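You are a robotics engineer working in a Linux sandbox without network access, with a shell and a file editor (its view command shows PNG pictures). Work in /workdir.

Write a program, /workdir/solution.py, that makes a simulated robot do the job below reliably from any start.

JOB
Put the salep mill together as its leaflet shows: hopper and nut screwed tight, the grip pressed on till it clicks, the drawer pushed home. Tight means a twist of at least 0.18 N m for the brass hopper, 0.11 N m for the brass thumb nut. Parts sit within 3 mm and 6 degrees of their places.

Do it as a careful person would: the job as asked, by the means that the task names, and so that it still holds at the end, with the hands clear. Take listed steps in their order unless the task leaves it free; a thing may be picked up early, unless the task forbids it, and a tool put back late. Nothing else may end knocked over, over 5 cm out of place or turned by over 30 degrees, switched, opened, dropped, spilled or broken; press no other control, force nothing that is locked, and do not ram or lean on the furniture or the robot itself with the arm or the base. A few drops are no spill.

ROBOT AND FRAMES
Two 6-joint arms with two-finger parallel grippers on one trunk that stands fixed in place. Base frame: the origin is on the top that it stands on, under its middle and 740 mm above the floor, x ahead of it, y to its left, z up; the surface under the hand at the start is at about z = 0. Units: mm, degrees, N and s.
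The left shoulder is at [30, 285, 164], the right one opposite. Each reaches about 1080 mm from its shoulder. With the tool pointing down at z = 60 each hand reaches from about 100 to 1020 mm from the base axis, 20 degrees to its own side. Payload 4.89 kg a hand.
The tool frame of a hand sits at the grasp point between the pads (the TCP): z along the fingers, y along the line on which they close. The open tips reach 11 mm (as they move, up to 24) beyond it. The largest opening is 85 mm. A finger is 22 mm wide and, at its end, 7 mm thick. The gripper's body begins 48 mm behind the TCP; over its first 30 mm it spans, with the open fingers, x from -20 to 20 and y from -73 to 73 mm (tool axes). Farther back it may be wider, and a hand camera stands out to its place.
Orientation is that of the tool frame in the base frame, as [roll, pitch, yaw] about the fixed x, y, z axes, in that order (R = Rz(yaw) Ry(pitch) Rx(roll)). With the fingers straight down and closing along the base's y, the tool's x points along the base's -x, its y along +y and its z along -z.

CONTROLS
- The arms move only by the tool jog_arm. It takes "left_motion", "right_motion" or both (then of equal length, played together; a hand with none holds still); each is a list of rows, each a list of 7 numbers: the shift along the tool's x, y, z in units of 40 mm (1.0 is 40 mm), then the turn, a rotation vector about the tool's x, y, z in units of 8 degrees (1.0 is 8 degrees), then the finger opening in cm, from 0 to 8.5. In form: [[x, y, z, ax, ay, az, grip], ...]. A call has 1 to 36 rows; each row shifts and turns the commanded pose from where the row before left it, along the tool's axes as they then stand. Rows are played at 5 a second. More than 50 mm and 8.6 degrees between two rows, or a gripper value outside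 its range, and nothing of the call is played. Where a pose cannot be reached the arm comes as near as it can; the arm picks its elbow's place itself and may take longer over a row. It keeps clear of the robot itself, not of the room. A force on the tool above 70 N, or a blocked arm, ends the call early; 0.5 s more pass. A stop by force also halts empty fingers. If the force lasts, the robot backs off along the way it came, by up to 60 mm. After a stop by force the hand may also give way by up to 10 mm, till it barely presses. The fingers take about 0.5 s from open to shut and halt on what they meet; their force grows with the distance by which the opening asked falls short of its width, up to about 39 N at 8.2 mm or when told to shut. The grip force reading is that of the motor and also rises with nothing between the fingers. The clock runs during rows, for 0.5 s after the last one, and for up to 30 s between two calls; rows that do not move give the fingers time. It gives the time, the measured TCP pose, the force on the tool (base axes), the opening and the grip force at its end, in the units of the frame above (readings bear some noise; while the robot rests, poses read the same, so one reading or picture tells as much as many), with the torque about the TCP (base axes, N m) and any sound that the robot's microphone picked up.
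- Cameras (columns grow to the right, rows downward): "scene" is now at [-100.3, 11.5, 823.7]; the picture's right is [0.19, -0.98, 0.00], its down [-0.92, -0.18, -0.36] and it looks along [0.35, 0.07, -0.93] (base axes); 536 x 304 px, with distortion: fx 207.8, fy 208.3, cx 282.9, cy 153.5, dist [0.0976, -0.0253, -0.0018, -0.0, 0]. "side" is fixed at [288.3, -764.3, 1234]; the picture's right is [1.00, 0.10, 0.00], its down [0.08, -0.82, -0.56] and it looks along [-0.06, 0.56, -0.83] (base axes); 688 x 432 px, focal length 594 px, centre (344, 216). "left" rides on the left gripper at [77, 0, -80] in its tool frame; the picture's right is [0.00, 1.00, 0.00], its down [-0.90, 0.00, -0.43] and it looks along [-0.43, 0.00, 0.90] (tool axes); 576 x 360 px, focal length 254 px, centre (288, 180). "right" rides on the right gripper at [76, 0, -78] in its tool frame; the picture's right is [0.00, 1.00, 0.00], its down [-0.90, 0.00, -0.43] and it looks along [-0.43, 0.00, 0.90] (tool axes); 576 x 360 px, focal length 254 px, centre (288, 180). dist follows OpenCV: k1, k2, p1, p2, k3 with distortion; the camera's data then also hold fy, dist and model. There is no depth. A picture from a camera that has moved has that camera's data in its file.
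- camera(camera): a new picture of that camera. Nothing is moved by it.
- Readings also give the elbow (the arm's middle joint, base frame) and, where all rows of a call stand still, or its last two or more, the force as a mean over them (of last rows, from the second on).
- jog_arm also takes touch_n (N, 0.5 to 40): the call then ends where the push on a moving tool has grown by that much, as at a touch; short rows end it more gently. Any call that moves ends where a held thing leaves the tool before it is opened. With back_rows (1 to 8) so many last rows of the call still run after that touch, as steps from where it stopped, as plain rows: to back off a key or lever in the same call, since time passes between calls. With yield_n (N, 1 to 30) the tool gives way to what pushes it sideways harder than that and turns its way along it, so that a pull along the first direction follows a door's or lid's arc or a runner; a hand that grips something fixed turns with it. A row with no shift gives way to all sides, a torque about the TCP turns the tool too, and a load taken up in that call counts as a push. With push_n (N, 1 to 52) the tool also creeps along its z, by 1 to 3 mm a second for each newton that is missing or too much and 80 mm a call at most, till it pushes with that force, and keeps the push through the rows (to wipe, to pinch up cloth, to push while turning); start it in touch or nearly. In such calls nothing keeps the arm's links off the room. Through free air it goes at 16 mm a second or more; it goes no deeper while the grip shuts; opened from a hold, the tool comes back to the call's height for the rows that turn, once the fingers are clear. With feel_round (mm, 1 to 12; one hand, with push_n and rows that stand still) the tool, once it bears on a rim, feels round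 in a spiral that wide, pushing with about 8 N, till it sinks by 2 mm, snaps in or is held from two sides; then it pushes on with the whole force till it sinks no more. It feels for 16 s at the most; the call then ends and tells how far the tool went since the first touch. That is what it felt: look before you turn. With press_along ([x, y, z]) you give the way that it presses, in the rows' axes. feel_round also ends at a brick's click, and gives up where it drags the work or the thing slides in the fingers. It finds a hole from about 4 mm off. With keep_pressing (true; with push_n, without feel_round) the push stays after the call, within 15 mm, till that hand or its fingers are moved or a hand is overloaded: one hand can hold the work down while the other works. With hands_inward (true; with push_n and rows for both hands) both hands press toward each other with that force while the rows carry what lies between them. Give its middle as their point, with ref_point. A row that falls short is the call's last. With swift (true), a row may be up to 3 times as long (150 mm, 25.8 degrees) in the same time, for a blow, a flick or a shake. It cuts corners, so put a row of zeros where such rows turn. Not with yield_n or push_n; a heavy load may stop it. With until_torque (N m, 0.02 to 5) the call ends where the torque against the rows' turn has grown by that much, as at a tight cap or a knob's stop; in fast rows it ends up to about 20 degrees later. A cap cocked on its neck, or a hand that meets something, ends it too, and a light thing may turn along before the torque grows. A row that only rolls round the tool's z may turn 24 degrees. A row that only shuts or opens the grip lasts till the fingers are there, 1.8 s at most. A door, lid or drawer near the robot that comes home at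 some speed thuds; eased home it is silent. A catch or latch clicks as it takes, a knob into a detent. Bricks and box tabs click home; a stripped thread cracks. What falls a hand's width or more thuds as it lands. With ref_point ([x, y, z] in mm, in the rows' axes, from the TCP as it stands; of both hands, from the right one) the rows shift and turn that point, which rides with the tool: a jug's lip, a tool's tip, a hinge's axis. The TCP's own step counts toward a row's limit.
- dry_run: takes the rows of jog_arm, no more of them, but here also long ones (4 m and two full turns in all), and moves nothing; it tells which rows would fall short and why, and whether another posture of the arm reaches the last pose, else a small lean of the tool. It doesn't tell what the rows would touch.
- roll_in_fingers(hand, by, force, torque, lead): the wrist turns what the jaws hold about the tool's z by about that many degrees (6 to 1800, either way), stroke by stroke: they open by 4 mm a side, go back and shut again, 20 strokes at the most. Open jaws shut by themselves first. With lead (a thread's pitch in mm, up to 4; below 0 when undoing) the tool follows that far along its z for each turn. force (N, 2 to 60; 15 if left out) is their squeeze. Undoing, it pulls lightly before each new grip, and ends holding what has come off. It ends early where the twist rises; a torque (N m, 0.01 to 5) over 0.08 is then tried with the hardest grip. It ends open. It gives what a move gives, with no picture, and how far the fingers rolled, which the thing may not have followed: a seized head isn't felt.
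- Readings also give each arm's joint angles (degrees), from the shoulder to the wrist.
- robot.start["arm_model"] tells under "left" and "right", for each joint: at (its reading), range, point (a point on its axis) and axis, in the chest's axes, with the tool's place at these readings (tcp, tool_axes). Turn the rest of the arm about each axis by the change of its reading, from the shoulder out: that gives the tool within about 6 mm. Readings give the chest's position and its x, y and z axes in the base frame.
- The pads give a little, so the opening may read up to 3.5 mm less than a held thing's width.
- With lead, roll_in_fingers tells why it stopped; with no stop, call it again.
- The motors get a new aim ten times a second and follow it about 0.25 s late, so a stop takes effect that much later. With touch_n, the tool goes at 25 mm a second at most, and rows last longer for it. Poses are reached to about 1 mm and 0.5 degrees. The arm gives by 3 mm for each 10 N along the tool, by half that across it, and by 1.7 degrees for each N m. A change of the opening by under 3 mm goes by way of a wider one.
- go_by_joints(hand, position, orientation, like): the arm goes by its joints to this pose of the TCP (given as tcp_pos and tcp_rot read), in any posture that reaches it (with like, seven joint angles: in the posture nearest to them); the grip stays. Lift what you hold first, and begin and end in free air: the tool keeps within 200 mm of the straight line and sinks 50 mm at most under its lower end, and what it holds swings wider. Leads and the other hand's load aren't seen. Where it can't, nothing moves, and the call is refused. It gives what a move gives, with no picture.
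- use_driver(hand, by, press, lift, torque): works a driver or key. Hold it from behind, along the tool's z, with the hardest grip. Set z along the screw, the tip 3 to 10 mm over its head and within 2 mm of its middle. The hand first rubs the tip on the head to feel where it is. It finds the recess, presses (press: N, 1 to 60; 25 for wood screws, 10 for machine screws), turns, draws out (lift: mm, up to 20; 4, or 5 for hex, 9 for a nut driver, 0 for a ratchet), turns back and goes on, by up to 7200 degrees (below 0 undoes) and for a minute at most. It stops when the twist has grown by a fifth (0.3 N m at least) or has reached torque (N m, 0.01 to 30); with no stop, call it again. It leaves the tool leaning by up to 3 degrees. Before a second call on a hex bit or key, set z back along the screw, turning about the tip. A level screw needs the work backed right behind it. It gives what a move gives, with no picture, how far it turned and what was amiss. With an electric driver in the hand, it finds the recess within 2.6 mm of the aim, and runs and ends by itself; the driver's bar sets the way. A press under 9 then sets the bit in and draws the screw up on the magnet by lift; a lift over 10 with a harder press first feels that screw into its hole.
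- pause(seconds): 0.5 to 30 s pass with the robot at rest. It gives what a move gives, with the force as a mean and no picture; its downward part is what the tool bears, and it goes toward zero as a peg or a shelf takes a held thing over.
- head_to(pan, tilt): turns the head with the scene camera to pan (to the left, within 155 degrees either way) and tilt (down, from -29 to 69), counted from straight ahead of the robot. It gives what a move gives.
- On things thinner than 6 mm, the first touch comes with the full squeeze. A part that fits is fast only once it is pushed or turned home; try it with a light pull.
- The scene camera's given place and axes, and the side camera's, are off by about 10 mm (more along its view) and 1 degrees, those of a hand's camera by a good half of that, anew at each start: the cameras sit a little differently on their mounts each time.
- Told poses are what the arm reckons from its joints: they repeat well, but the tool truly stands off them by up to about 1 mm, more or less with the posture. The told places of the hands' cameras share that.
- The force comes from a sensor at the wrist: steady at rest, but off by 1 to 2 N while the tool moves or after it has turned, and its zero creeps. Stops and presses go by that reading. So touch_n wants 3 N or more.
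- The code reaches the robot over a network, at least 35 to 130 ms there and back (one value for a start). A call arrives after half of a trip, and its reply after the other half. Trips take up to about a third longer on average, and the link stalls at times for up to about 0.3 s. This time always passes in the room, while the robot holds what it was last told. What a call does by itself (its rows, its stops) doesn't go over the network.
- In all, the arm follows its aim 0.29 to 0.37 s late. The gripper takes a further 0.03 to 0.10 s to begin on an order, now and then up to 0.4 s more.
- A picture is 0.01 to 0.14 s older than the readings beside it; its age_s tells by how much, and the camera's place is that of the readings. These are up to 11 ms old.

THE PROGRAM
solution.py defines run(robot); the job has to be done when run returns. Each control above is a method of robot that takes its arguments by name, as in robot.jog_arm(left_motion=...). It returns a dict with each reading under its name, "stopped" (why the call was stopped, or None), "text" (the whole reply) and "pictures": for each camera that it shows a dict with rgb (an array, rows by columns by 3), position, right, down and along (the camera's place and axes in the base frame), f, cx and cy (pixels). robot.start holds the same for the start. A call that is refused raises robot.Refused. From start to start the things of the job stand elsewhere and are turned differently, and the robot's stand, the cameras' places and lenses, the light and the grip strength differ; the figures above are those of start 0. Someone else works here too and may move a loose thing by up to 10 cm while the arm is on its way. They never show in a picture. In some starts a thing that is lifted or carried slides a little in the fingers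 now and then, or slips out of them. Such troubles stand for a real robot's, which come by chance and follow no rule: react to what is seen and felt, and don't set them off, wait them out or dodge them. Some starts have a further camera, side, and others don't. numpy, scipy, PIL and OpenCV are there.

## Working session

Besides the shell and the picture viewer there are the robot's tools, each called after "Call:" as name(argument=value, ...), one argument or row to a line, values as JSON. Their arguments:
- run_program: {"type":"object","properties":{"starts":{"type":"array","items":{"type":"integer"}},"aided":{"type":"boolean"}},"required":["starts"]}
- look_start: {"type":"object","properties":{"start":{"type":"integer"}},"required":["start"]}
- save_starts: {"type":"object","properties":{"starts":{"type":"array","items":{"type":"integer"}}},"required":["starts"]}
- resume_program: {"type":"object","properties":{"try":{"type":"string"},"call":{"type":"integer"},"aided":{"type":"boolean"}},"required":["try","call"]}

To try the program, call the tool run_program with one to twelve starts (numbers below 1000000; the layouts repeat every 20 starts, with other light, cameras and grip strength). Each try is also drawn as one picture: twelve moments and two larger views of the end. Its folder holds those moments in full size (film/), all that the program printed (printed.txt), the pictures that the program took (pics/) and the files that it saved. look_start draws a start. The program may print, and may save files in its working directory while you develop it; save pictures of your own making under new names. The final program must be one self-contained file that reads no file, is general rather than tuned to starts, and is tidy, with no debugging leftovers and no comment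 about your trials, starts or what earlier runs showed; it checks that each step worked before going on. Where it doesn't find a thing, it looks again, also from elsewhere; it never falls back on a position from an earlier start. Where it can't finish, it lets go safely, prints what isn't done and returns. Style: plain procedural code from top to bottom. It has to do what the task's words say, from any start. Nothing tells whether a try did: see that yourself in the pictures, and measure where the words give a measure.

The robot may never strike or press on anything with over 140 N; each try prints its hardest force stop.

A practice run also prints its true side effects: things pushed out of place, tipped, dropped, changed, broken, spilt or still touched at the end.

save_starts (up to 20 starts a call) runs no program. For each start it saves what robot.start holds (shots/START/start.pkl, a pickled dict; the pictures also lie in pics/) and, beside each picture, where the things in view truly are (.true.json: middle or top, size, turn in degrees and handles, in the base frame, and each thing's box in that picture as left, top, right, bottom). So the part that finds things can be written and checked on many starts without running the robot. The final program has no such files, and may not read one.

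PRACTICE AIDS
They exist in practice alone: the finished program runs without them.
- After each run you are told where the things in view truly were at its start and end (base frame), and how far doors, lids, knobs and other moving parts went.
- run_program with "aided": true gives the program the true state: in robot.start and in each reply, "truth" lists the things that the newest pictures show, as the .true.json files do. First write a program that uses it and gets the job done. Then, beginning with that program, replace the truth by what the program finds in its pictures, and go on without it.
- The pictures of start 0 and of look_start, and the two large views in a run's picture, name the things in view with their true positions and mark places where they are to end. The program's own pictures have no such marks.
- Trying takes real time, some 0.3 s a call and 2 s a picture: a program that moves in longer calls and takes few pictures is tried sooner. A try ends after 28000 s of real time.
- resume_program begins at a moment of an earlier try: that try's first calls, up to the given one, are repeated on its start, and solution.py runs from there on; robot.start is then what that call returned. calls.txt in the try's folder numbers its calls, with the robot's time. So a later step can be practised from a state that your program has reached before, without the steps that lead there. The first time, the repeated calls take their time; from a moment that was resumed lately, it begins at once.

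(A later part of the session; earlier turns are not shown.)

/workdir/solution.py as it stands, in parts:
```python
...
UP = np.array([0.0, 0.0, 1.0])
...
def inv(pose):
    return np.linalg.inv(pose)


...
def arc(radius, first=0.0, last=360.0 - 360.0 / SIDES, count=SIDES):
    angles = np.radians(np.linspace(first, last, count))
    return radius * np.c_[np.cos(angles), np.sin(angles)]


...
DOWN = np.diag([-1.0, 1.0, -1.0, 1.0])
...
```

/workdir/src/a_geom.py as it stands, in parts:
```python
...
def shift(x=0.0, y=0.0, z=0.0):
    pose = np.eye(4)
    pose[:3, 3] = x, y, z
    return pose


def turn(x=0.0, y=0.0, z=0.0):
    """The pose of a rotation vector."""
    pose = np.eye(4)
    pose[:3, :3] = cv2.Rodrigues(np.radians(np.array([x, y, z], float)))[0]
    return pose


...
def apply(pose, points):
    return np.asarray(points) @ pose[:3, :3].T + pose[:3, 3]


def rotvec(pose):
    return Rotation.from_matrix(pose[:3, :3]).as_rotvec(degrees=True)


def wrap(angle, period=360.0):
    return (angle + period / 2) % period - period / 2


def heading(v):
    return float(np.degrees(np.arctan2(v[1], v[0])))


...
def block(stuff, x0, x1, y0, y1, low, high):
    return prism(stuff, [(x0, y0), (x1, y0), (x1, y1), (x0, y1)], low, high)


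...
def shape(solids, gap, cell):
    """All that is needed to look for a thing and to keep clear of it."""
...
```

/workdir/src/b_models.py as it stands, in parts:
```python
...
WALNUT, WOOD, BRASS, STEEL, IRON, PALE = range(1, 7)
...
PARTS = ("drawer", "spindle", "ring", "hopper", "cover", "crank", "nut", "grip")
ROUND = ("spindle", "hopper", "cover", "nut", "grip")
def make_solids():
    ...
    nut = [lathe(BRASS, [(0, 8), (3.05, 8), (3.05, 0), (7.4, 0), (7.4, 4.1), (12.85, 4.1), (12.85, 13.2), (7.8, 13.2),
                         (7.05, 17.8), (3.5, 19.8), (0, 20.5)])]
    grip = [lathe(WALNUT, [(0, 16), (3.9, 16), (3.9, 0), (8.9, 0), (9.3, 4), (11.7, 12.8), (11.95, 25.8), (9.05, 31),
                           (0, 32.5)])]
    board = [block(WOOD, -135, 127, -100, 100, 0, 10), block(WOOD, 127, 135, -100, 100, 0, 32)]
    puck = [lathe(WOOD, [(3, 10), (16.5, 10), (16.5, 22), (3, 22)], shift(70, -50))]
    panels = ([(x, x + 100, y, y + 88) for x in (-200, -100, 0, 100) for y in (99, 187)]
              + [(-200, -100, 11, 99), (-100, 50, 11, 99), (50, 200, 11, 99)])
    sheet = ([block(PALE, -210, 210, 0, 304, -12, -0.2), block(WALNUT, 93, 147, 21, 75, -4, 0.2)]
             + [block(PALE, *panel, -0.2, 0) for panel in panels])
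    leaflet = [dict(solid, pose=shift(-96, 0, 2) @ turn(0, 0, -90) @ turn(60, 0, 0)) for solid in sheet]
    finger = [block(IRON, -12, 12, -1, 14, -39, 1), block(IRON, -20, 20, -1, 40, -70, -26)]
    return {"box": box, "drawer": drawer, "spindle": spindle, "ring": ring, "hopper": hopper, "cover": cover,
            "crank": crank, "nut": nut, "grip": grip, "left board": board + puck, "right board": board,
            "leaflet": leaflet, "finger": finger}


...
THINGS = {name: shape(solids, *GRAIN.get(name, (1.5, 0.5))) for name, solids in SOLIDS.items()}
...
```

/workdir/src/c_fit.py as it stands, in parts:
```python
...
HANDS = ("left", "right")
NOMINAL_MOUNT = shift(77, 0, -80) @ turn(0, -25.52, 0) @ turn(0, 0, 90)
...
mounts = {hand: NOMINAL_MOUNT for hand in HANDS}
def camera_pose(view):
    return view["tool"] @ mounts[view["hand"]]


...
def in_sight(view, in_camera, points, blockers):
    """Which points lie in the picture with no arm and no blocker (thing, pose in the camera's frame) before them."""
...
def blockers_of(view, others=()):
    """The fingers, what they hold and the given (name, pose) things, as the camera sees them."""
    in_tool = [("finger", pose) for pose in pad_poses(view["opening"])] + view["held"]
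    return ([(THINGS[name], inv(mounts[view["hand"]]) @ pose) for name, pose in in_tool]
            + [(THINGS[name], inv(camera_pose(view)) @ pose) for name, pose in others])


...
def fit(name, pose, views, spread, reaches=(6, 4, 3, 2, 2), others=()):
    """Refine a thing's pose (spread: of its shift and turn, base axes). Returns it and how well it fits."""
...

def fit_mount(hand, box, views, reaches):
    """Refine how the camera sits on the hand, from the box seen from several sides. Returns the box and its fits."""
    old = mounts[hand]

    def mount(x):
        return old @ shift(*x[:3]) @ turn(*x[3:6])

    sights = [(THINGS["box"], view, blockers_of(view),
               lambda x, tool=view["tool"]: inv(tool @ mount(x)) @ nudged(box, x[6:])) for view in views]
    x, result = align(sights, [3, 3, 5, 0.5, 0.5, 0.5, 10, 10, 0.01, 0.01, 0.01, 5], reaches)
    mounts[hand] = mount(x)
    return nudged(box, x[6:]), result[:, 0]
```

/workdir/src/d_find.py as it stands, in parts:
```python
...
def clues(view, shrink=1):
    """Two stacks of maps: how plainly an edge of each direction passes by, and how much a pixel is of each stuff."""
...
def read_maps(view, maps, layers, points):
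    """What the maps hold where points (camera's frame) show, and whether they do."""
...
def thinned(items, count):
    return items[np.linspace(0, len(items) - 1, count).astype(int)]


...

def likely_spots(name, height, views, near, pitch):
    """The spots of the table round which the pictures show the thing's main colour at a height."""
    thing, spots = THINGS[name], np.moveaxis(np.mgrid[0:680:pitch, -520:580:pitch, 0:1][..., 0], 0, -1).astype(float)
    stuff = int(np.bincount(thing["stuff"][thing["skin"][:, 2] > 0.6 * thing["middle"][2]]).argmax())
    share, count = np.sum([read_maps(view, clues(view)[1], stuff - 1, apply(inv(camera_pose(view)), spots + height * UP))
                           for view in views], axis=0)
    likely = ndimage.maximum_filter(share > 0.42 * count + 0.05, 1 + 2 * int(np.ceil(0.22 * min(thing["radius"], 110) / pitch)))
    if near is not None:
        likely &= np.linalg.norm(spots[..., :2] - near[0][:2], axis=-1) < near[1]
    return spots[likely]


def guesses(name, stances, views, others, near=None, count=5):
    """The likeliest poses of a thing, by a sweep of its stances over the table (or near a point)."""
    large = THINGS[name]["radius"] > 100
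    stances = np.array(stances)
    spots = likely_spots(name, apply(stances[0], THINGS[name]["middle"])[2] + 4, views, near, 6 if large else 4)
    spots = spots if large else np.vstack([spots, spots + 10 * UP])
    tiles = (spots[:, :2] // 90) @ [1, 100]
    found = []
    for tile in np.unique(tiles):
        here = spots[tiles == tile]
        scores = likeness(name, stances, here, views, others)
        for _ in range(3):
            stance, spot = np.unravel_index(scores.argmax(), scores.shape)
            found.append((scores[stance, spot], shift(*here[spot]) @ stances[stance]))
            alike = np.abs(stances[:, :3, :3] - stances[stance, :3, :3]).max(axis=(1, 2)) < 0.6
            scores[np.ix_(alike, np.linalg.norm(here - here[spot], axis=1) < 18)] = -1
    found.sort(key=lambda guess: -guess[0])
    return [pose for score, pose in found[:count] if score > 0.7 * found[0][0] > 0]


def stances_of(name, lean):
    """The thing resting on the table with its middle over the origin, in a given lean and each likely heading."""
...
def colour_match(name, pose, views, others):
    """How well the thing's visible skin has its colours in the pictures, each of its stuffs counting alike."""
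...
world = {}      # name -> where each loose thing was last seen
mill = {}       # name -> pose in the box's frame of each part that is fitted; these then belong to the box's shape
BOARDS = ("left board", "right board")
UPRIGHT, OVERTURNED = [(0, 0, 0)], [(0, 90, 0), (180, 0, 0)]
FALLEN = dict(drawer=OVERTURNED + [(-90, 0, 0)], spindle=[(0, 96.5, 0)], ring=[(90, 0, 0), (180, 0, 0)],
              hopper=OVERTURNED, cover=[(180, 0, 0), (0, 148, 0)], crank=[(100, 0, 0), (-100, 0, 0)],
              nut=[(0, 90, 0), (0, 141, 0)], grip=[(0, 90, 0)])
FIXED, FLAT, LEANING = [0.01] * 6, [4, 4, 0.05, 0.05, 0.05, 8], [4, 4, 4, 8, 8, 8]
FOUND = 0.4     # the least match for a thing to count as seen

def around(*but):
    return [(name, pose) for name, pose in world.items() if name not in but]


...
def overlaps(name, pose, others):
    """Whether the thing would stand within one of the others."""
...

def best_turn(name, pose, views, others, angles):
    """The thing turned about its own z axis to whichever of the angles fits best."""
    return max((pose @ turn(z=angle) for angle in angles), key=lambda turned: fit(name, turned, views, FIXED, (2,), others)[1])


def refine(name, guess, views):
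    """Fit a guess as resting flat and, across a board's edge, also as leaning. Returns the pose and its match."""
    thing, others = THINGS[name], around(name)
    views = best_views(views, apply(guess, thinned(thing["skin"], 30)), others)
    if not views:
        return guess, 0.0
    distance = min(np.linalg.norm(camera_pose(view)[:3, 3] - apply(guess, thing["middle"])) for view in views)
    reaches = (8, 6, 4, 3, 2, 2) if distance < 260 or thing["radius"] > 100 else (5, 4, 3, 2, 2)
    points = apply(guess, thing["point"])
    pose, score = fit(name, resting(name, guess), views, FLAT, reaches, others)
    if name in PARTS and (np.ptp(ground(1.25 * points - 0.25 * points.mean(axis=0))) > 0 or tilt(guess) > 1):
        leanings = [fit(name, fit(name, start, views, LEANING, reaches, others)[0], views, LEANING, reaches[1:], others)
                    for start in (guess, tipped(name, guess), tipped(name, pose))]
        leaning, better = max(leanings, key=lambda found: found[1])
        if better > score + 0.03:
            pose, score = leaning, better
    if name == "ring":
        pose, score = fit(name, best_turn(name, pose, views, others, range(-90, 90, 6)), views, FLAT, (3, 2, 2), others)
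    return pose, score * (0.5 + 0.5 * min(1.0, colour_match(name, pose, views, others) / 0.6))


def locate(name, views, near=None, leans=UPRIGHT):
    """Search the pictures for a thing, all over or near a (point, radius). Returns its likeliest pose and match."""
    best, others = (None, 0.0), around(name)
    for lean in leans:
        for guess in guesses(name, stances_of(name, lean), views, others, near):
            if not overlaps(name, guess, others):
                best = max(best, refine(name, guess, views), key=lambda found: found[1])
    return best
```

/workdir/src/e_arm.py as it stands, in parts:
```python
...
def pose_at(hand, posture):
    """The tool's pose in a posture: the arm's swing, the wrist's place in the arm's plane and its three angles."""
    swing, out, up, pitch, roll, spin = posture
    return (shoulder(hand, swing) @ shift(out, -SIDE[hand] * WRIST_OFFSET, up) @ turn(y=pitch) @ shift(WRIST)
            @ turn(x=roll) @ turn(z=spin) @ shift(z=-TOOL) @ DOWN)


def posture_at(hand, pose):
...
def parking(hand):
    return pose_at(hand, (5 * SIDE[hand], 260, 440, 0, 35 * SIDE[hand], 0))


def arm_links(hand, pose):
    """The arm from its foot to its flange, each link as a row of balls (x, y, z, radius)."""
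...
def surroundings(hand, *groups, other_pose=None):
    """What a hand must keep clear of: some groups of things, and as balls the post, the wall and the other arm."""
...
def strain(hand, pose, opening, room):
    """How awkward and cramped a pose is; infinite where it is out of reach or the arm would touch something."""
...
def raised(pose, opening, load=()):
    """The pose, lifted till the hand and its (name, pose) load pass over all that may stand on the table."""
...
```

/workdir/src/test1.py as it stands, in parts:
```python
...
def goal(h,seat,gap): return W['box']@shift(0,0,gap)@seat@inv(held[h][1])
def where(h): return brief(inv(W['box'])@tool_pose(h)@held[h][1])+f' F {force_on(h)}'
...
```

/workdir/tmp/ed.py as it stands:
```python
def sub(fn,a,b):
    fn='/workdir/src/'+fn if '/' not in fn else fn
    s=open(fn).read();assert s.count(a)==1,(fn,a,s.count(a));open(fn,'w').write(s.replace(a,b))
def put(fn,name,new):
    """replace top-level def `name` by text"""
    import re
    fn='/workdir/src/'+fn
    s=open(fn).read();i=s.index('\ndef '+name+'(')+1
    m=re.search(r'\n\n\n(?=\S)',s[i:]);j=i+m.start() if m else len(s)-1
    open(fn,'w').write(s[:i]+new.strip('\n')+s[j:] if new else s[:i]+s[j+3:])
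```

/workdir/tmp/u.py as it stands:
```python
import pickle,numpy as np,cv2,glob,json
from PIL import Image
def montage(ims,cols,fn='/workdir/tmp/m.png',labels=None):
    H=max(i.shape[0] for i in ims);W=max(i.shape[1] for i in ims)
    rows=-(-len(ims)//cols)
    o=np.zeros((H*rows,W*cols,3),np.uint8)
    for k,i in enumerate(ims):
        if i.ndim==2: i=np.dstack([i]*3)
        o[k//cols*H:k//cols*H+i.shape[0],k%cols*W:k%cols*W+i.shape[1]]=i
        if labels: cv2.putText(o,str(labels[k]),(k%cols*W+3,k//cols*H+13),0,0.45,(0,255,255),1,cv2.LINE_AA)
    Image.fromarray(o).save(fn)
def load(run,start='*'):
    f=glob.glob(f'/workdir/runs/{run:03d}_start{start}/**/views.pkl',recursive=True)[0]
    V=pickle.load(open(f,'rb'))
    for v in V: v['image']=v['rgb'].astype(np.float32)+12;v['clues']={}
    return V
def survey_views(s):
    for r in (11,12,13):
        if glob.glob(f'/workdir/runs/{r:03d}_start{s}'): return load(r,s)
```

View /workdir/tmp/m.png

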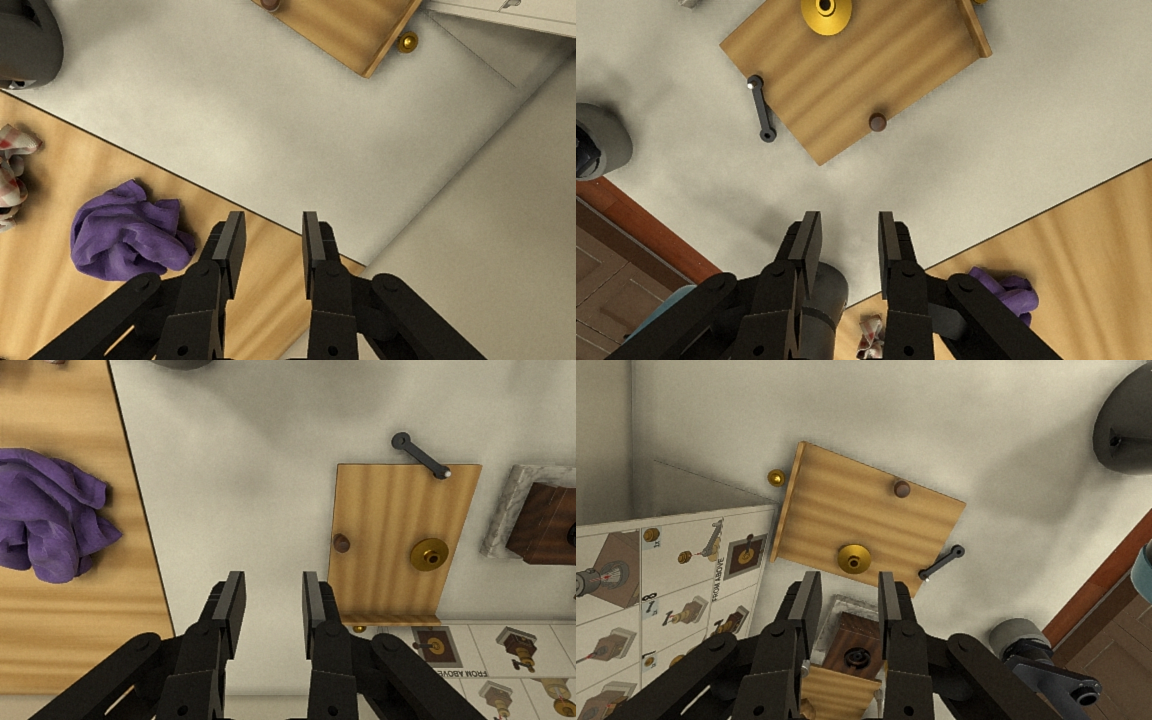

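```bash
cd /workdir && python - <<'E'
exec(open('/workdir/tmp/ed.py').read())
sub('b_models.py',"[block(PALE, -210, 210, 0, 304, -12, -0.2), block(WALNUT, 93, 147, 21, 75, -4, 0.2)]","[block(PALE, -210, 210, 0, 304, -4, -0.2), block(PALE, -207, 207, 8, 300, -12, -4),\n              block(WALNUT, 93, 147, 21, 75, -4, 0.2)]")
put('d_find.py','likely_spots','''
def likely_spots(name, height, views, others, near, pitch):
    """The spots of the table round which the pictures show the thing's main colour at a height."""
    thing, spots = THINGS[name], np.moveaxis(np.mgrid[-40:720:pitch, -520:620:pitch, 0:1][..., 0], 0, -1).astype(float)
    stuff = int(np.bincount(thing["stuff"][thing["skin"][:, 2] > 0.6 * thing["middle"][2]]).argmax())
    wanted = np.ones(spots.shape[:2], bool) if near is None else np.linalg.norm(spots[..., :2] - near[0][:2], axis=-1) < near[1]
    points, likely = spots[wanted] + height * UP, np.zeros(wanted.shape)
    share, shown = np.swapaxes([read_maps(view, clues(view)[1], stuff - 1, apply(inv(camera_pose(view)), points))
                                for view in views], 0, 1)
    tinted = share.max(axis=0) > 0.4
    for k, view in enumerate(views):
        shown[k, tinted] *= in_sight(view, inv(camera_pose(view)), points[tinted], blockers_of(view, others))
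    likely[wanted] = ((share - 0.42) * shown).sum(axis=0)
    return spots[wanted & (ndimage.maximum_filter(likely, 1 + 2 * int(np.ceil(0.22 * min(thing["radius"], 110) / pitch))) > 0.05)]
''')
sub('d_find.py','''    spots = likely_spots(name, apply(stances[0], THINGS[name]["middle"])[2] + 4, views, near, 6 if large else 4)''','''    spots = likely_spots(name, apply(stances[0], THINGS[name]["middle"])[2] + 4, views, others, near, 6 if large else 4)''')
put('d_find.py','best_turn','''
def match(name, pose, views, others):
    """How well a pose agrees with the pictures' edges and colours, from 0 to 1."""
    return fit(name, pose, views, FIXED, (2,), others)[1] * (0.5 + 0.5 * min(1.0, colour_match(name, pose, views, others) / 0.6))


def best_turn(name, pose, views, others, angles):
    """The thing turned about its own z axis to whichever of the angles matches best."""
    return max((pose @ turn(z=angle) for angle in angles), key=lambda turned: match(name, turned, views, others))
''')
sub('d_find.py','''        if better > score + 0.03:
            pose, score = leaning, better
    if name == "ring":
        pose, score = fit(name, best_turn(name, pose, views, others, range(-90, 90, 6)), views, FLAT, (3, 2, 2), others)
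    return pose, score * (0.5 + 0.5 * min(1.0, colour_match(name, pose, views, others) / 0.6))
''','''        if better > score + 0.03:
            pose = leaning
    if name in LOOK_ALIKE:
        pose = fit(name, best_turn(name, pose, views, others, LOOK_ALIKE[name]), views, FLAT, (3, 2, 2), others)[0]
    return pose, match(name, pose, views, others)
''')
sub('d_find.py',"FIXED, FLAT,","LOOK_ALIKE = dict(drawer=(0, 180), ring=range(-90, 90, 6))\nFIXED, FLAT,")
E
cat > src/f_move.py <<'E'


# ---------------------------------------------------------------- moving the hands

link = {}       # the robot, its latest readings and what it has heard
aims = {}       # hand -> the pose that it was last told to take
jaws = {}       # hand -> the opening that it was last told to take
held = {}       # hand -> (name, pose in the tool's frame, width) of what it holds
balked = []     # (hand, pose) of the places that did not serve; others are preferred to them


class Setback(Exception):
    """A step went otherwise than planned."""


def call(control, **arguments):
    """Use a control of the robot; returns why it stopped early, or None."""
    link["readings"] = getattr(link["robot"], control)(**arguments)
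    link["heard"] += [line for line in link["readings"]["text"].splitlines() if line.startswith("heard")]
    return link["readings"]["stopped"]


def tool_pose(hand):
    pose = shift(*link["readings"][hand + "_tcp_pos"])
    pose[:3, :3] = Rotation.from_euler("xyz", link["readings"][hand + "_tcp_rot"], degrees=True).as_matrix()
    return pose


def opening_of(hand):
    return link["readings"][hand + "_opening"]


def twist_on(hand):
    return link["readings"][hand + "_wrist_torque"][2]


def load_of(hand):
    return [held[hand][:2]] if hand in held else []


def apart(one, other):
    """The distance and the angle between two poses."""
    return np.linalg.norm(one[:3, 3] - other[:3, 3]), np.linalg.norm(rotvec(inv(one) @ other))


def rows_between(start, goal, opening, pace):
    """Rows of jog_arm for a straight move, at most pace mm each."""
    way, twist = goal[:3, 3] - start[:3, 3], rotvec(inv(start) @ goal)
    count = max(1, int(np.ceil(max(np.linalg.norm(way) / pace, np.linalg.norm(twist) / 8.4))))
    return [[*((start @ turn(*twist * k / count))[:3, :3].T @ way / count / 40).tolist(),
             *(twist / count / 8).tolist(), float(opening) / 10] for k in range(count)]


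def still_rows(hand, count):
    return [[0, 0, 0, 0, 0, 0, float(jaws[hand]) / 10]] * count


def move(hand, *goals, pace=12.0, rest=1, **options):
    """Go straight through the given poses, minding the load; returns why the hand stopped short, or None."""
    way, stopped = (aims[hand],) + goals, None
    rows = [row for start, goal in zip(way, goals) for row in rows_between(start, goal, jaws[hand], pace)] + still_rows(hand, rest)
    while rows and not stopped:
        stopped, rows = call("jog_arm", **{hand + "_motion": rows[:36]}, **options), rows[36:]
    off, (distance, angle) = inv(way[-1]) @ tool_pose(hand), apart(way[-1], tool_pose(hand))
    if stopped or distance > 2.5 or angle > 1.5:
        aims[hand] = tool_pose(hand)
    else:
        aims[hand] = way[-1] @ shift(*0.4 * off[:3, 3]) @ turn(*0.4 * rotvec(off))
    if hand in held and opening_of(hand) < 0.3 * held[hand][2]:
        name, in_hand, _ = held.pop(hand)
        lost[name] = apply(tool_pose(hand) @ in_hand, (0, 0, 0)) * (1, 1, 0)
        raise Setback(f"the {name} slipped out of the fingers")
    return stopped


def reach(hand, *goals, **options):
    """Move, and make sure that the hand has arrived."""
    stopped = move(hand, *goals, **options)
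    if not stopped and max(apart(tool_pose(hand), goals[-1])) > 2.5:
        stopped = move(hand, goals[-1], **options)
    if max(apart(tool_pose(hand), goals[-1])) > 3:
        balked.append((hand, goals[-1]))
        raise Setback(f"the {hand} hand did not get to its place ({stopped or 'out of reach'})")


def settle(hand, goal, point=(0, 0, 0)):
    """Bring a point of the tool (its own frame) sideways to where it is at the goal, through the joints' play."""
    for within in (0.25, 0.3, 0.35, 0.45):
        miss = apply(tool_pose(hand), point) - apply(goal, point)
        if np.linalg.norm(miss[:2]) < within:
            return
        aims[hand] = shift(*0.3 * np.clip(miss, -1, 1)) @ aims[hand]
        move(hand, goal)


def set_jaws(hand, opening):
    jaws[hand] = min(opening, 85)
    move(hand, rest=3)


def rise(hand):
    """Go straight up till nothing on the table is in the way."""
    above = raised(aims[hand], opening_of(hand), load_of(hand))
    if above[2, 3] > aims[hand][2, 3] + 3:
        move(hand, above, pace=20, rest=0)


def travel(hand, goal, opening=None, alone=True):
    """Go over everything to above a pose, by the arm's own swing and reach; the other hand makes way first."""
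    if alone:
        park(OTHER[hand])
    rise(hand)
    if opening is not None and hand not in held:
        jaws[hand] = min(opening, 85)
    width = min(opening_of(hand), jaws[hand] or 85)
    start, end = posture_at(hand, aims[hand]), posture_at(hand, raised(goal, width, load_of(hand)))
    coarse = [pose_at(hand, posture) for posture in np.linspace(start, end, 9)]
    count = 1 + int(8 * np.max([np.divide(apart(*pair), (36, 8)) for pair in zip(coarse, coarse[1:])]))
    way = [raised(pose_at(hand, posture), width, load_of(hand)) for posture in np.linspace(start, end, count + 1)[1:]]
    reach(hand, *way, pace=40)


def park(hand):
    if max(apart(aims[hand], parking(hand))) > 10:
        travel(hand, parking(hand), alone=False)
E
cat > tmp/cover.py <<'E'
exec(open('/workdir/tmp/lib.py').read())
def vv(hand,tool):
    b=np.vstack(arm_links(hand,tool)[:3]+arm_links(OTHER[hand],parking(OTHER[hand]))[:3]+[CAMERA_POST]);b=b[b[:,2]<300]
    v=dict(hand=hand,tool=tool,opening=60,held=[],f=253.5,centre=np.array([287.5,179.5]));v['arms']=np.c_[apply(inv(camera_pose(v)),b[:,:3]),b[:,3]];return v
G=np.moveaxis(np.mgrid[0:620:15,-510:560:15,15:16][...,0],0,-1).astype(float);P=G.reshape(-1,3)
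def cov(v):
    ok=np.all([in_sight(v,inv(camera_pose(v)),P+d,blockers_of(v)) for d in((15,0,0),(-15,0,0),(0,15,0),(0,-15,0))],axis=0)
    return ok*np.clip((620-np.linalg.norm(P-camera_pose(v)[:3,3],axis=1))/200,0,1)
R=surroundings('left');C=[]
for x in(200,280,360,440):
 for y in(60,160,260,330):
  for yaw in range(-150,181,30):
   for p in (0,):
    T=shift(x,y,300)@turn(z=yaw)@turn(y=p)@DOWN;q=posture_at('left',T)
    if q[0]<=10 and np.isfinite(strain('left',T,60,R)) and abs(q[5])<150:
        T2=shift(x,-y,300)@turn(z=-yaw)@turn(y=p)@DOWN
        C.append(((x,y,yaw,p),q.round(),cov(vv('left',T))+cov(vv('right',T2))))
tot=np.zeros(len(P));w=(P[:,0]<570)*(np.where((P[:,0]>100)&(np.abs(P[:,1])<430),1,.3))
for k in range(7):
    c=max(C,key=lambda c:(w*(1-.2**(tot+c[2]))).sum());tot+=c[2];print(c[0],c[1],(w*(tot>.3)).sum()/w.sum(),(w*(tot>1.1)).sum()/w.sum())
    if k==3: im=tot.reshape(G.shape[:2]).copy()
montage([cv2.resize((np.clip(i,0,3)*85).astype(np.uint8)[::-1,::-1],None,fx=6,fy=6,interpolation=0) for i in(im,tot.reshape(G.shape[:2]))],2)
E
export OMP_NUM_THREADS=1 OPENBLAS_NUM_THREADS=1; python tmp/det.py 4 5 6 9 > tmp/o1 2>&1 & python tmp/cover.py; wait; cat tmp/o1
```

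```text
(280, 260, -30, 0) [ -7. 137. 378.   0.  -0. -23.] 0.7839821159547067 0.16367789279292416
(280, 160, 30, 0) [-27. 213. 378.   0.  -0.  57.] 0.9213199202993633 0.6820236186032951
(280, 260, 120, 0) [ -7. 137. 378.   0.  -0. 127.] 0.951596442630121 0.872333187539486
(280, 160, 90, 0) [-27. 213. 378.   0.  -0. 117.] 0.9548039072751131 0.9355591194051611
(360, 330, 60, 0) [  9. 183. 378.   0.  -0.  51.] 0.9564076395976091 0.9502842980026242
(280, 160, -120, 0) [-27. 213. 378.   0.  -0. -93.] 0.9564076395976091 0.9523254118676192
(360, 330, 60, 0) [  9. 183. 378.   0.  -0.  51.] 0.9564076395976091 0.9545123195801137
4  lea 48 lef 68 rig 74 hop 68 cov 73 dra 73 cra 69 gri 79 nut 70 spi 72 rin 62 46s
5  lea 50 lef 57 rig 64 hop 51 cov 73 dra 54 cra 61 gri 76 [0/45] nut 45(!2mm y0 t163/0) spi 52 rin 60 48s
6  lea 45 lef 64 rig 76 hop 62 cov 76 dra 67 cra 68 gri 85 nut 63 [45/30] spi 45 rin 55 63s
9  lea 45 lef 59 rig 80 hop 66 cov 81 dra 46 cra 68 gri 78 nut 64 spi 48 rin 52 43s
```

View /workdir/tmp/m.png

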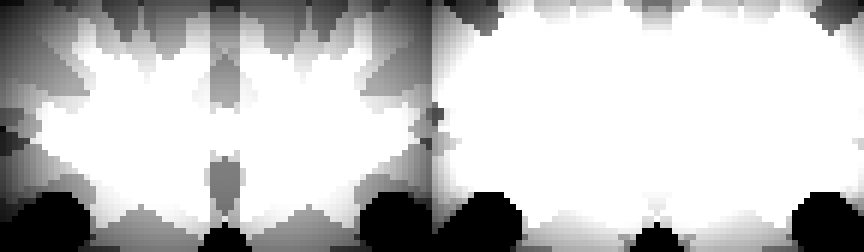

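```bash
cd /workdir && python - <<'E'
exec(open('/workdir/tmp/ed.py').read())
sub('d_find.py','''    found.sort(key=lambda guess: -guess[0])
''','''    found = sorted((guess for guess in found if not overlaps(name, guess[1], others)), key=lambda guess: -guess[0])
''')
put('d_find.py','locate','''
def locate(name, views, near=None, leans=UPRIGHT):
    """Search the pictures for a thing, all over or near a (point, radius). Returns its likeliest pose and match."""
    found = [refine(name, guess, views) for lean in leans
             for guess in guesses(name, stances_of(name, lean), views, around(name), near)]
    return max(found, key=lambda result: result[1], default=(None, 0.0))
''')
sub('d_find.py','''mill = {} ''','''lost = {}       # name -> the point round which to look for a thing that is not where it was
mill = {} ''')
E
cat > src/g_look.py <<'E'


# ---------------------------------------------------------------- looking

SURVEYS = ([(430, 330, -70), (280, 260, -30), (280, 160, 30), (280, 260, 120)],     # x, y and yaw of the left hand
           [(360, 330, 60), (440, 220, 100), (280, 160, 90), (280, 160, -120)])
LENS = dict(f=253.5, centre=np.array([287.5, 179.5]))


def view_from(hand, tool, opening):
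    """What is known of a hand camera's picture before it is taken."""
    view = dict(LENS, hand=hand, tool=tool, opening=opening, held=load_of(hand), clues={})
    balls = np.vstack(arm_links(hand, tool)[:3] + arm_links(OTHER[hand], aims[OTHER[hand]])[:3] + [CAMERA_POST[:4]])
    balls = balls[balls[:, 2] < 260]
    return dict(view, arms=np.c_[apply(inv(camera_pose(view)), balls[:, :3]), balls[:, 3]])


def look(hand):
    picture = link["robot"].camera(camera=hand)["pictures"][hand]
    return dict(view_from(hand, tool_pose(hand), opening_of(hand)), image=picture["rgb"].astype(np.float32) + 12,
                f=picture["f"], centre=np.array([picture["cx"], picture["cy"]]) - 0.5)


def staleness(hand, pose, tried):
    """How near a pose is to (hand, pose) places that have been tried."""
    return sum(4 * np.exp(-np.sum(np.divide(apart(pose, place), (60, 40)))) for who, place in tried if who == hand)


def look_at(point, distance, earlier=(), but=()):
    """Take a picture of a point from where nothing hides it, and from elsewhere than the earlier views."""
    points = point + np.vstack([np.c_[arc(18, count=6, last=300), np.zeros(6)], np.zeros(3)])
    tried, choices = balked + [(view["hand"], view["tool"]) for view in earlier], []
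    for hand in HANDS:
        room = surroundings(hand, around())
        for yaw, pitch in itertools.product(range(0, 360, 30), (0, -25)):
            pose = shift(*point) @ turn(z=yaw) @ turn(y=pitch) @ DOWN @ shift(0.26 * distance - 77, 0, 80 - distance)
            view = view_from(hand, raised(pose, 60, load_of(hand)), 60)
            shown = in_sight(view, inv(camera_pose(view)), points, blockers_of(view, around(*but))).mean()
            choices.append((strain(hand, view["tool"], 60, room) + staleness(hand, view["tool"], tried)
                            + 2 * (hand in held) - 8 * shown, hand, pose))
    cost, hand, pose = min(choices, key=lambda choice: choice[0])
    if cost == np.inf:
        return []
    travel(hand, pose, 60)
    return [look(hand)]


def survey(stations):
    views = []
    for hand, (x, y, yaw) in itertools.product(HANDS[::-1], stations):
        travel(hand, shift(x, y * SIDE[hand], 300) @ turn(z=yaw * SIDE[hand]) @ DOWN, 60)
        views.append(look(hand))
    return views


def spot(name, views, near=None):
    """The likeliest pose of a thing and its match; it is taken to have fallen over only if that is plainly likelier."""
    upright = locate(name, views, near)
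    fallen = locate(name, views, near, FALLEN.get(name, []) if upright[1] < SURE else [])
    return fallen if fallen[1] > upright[1] + 0.06 else upright


def make_sure(name, views, near=None):
    """Find a thing in the views, looking more closely (which adds to the views) while that is in doubt."""
    for _ in range(3):
        pose, score = spot(name, views, near)
        if score < 0.5 * FOUND:
            break
        if score < SURE:
            middle = apply(pose, THINGS[name]["middle"])
            closer = look_at(middle, 200, views[-2:], [name])
            views += closer
            pose, score = spot(name, closer, (middle, 40)) if closer else (pose, 0.0)
        if score > FOUND:
            world[name] = pose
            lost.pop(name, None)
            break
    return name not in lost


def search(name):
    """Look for a lost thing, first round where it was and then all over the table."""
    point, views = lost[name], []
    for _ in range(2):
        views += look_at(point, 300, views, [name])
        if views and make_sure(name, views, (point, 170)):
            return
    for stations in SURVEYS[::-1]:
        views += survey(stations)
        if make_sure(name, views):
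            return
    raise Setback(f"the {name} is nowhere to be seen")


def follow(name, view, needed=True):
    """Bring a thing's pose up to date from a picture; returns how far it has moved."""
    before, middle = world[name], THINGS[name]["middle"]
    pose, score = refine(name, before, [view])
    if score < SURE:
        moved, better = locate(name, [view], (apply(before, middle), 130))
        pose, score = (moved, better) if better > score + 0.08 else (pose, score)
    if score > FOUND:
        spin = heading((inv(pose) @ before)[:, 0])
        world[name] = pose @ turn(z=spin if name in ROUND else spin - wrap(spin, 180 if name == "ring" else 360))
    elif needed:
        lost[name] = apply(before, middle)
        balked.append((view["hand"], view["tool"]))
        raise Setback(f"the {name} is not where it was")
    return max(apart(before, world[name]))


def review(view, name):
    """Follow a thing and its neighbours in a picture; returns how far the farthest has moved."""
    moves = [follow(name, view)]
    for other, pose in around(name, "leaflet", *BOARDS):
        in_camera, blockers = inv(camera_pose(view)) @ pose, blockers_of(view, around(other))
        if (apart(pose, world[name])[0] < 220 and in_sight(view, in_camera, thinned(THINGS[other]["skin"], 40), blockers).mean() > 0.6
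                and match(other, pose, [view], around(other)) < FOUND):
            moves.append(follow(other, view, needed=False))
    return max(moves)


def rough_box(views, near=None):
    """The likeliest pose of the box in single pictures from a camera whose place is not yet well known."""
    found = [(pose, score * colour_match("box", pose, [view], [])) for view in views
             for guess in guesses("box", stances_of("box", (0, 0, 0)), [view], [], near, 3)
             for pose, score in [fit("box", guess, [view], [10, 10, 15, 0.5, 0.5, 5], (10, 7, 5, 3, 2, 2))]]
    if not found:
        raise Setback("the box is not to be seen")
    return max(found, key=lambda result: result[1])[0]


def calibrate(hand, views):
    """Learn how the camera sits on the hand by looking at the box from three sides. Returns those views."""
    point, close = world["box"][:3, 3] * (1, 1, 0), []
    for yaw, height, aside in ((70, 155, -60), (0, 200, 0), (-70, 155, 60)):
        travel(hand, shift(*point + height * UP) @ turn(z=yaw * SIDE[hand]) @ DOWN @ shift(-20, aside * SIDE[hand]), 30)
        close.append(look(hand))
    poses = [rough_box([view], (point, 50)) for view in close]
    terms = np.vstack([np.c_[np.eye(3)[:, :2], -view["tool"][:3, :3]] for view in close])
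    x = np.linalg.lstsq(terms, np.hstack([pose[:3, 3] for pose in poses]), rcond=None)[0]
    mounts[hand] = shift(*x[2:]) @ mounts[hand]
    world["box"], scores = fit_mount(hand, shift(*x[:2]) @ turn(z=heading(poses[1][:, 0])),
                                     close + [view for view in views if view["hand"] == hand])
    if scores[:3].min() < FOUND:
        raise Setback(f"the {hand} camera's pictures of the box don't agree")
    return close


def face_front(views):
    """Turn the box's frame so that -y is the side with the drawer's opening, where its pale floor shows."""
    floor = np.mgrid[-24:25:8, -47:-34:4, 23:24].reshape(3, -1).T.astype(float)

    def walled(pose):
        sums = np.array([2.0, 5.0])
        for view in views:
            in_camera = inv(camera_pose(view)) @ pose
            dots = floor[in_sight(view, in_camera, floor, blockers_of(view, around("box") + [("box", pose)]))]
            sums += np.sum(read_maps(view, clues(view)[1], WALNUT - 1, apply(in_camera, dots)), axis=1)
        return sums[0] / sums[1]

    for _ in range(4):
        world["box"] = min((world["box"] @ turn(z=angle) for angle in range(0, 360, 90)), key=walled)
        if walled(world["box"]) < 0.2:
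            return
        views = views + look_at(apply(world["box"], (0, -58, 23)), 220, views[-2:])


def take_stock():
    """Find everything on the table, and how the cameras sit on the hands."""
    world.clear()
    mounts.update(left=NOMINAL_MOUNT, right=NOMINAL_MOUNT)
    views = survey(SURVEYS[len(lost) > 0])
    lost.update({name: np.array([300.0, 0, 0]) for name in PARTS})
    world["box"] = rough_box(views)
    for hand in HANDS:
        views += calibrate(hand, views)
    for name, near in (("leaflet", ((600, 0), 200)), ("left board", ((330, 280), 250)), ("right board", ((330, -260), 250))):
        world[name], score = locate(name, views, near)
        if score < 0.5 * FOUND:
            raise Setback(f"the {name} is not to be seen")
    for name in ("hopper", "cover", "drawer", "crank", "grip", "nut", "spindle", "ring"):
        make_sure(name, views)
    face_front(views)
E
python - <<'E'
exec(open('/workdir/tmp/ed.py').read())
sub('d_find.py',"FOUND = 0.4     # the least match for a thing to count as seen","FOUND, SURE = 0.38, 0.5     # the least match for a thing to count as seen, and as seen beyond doubt")
sub('c_fit.py',"def fit_mount(hand, box, views, reaches):","def fit_mount(hand, box, views):")
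sub('c_fit.py',"0.01, 0.01, 0.01, 5], reaches)","0.01, 0.01, 0.01, 5], (10, 8, 6, 4, 3, 2, 2, 2))")
E
```

```text
(no output)
```

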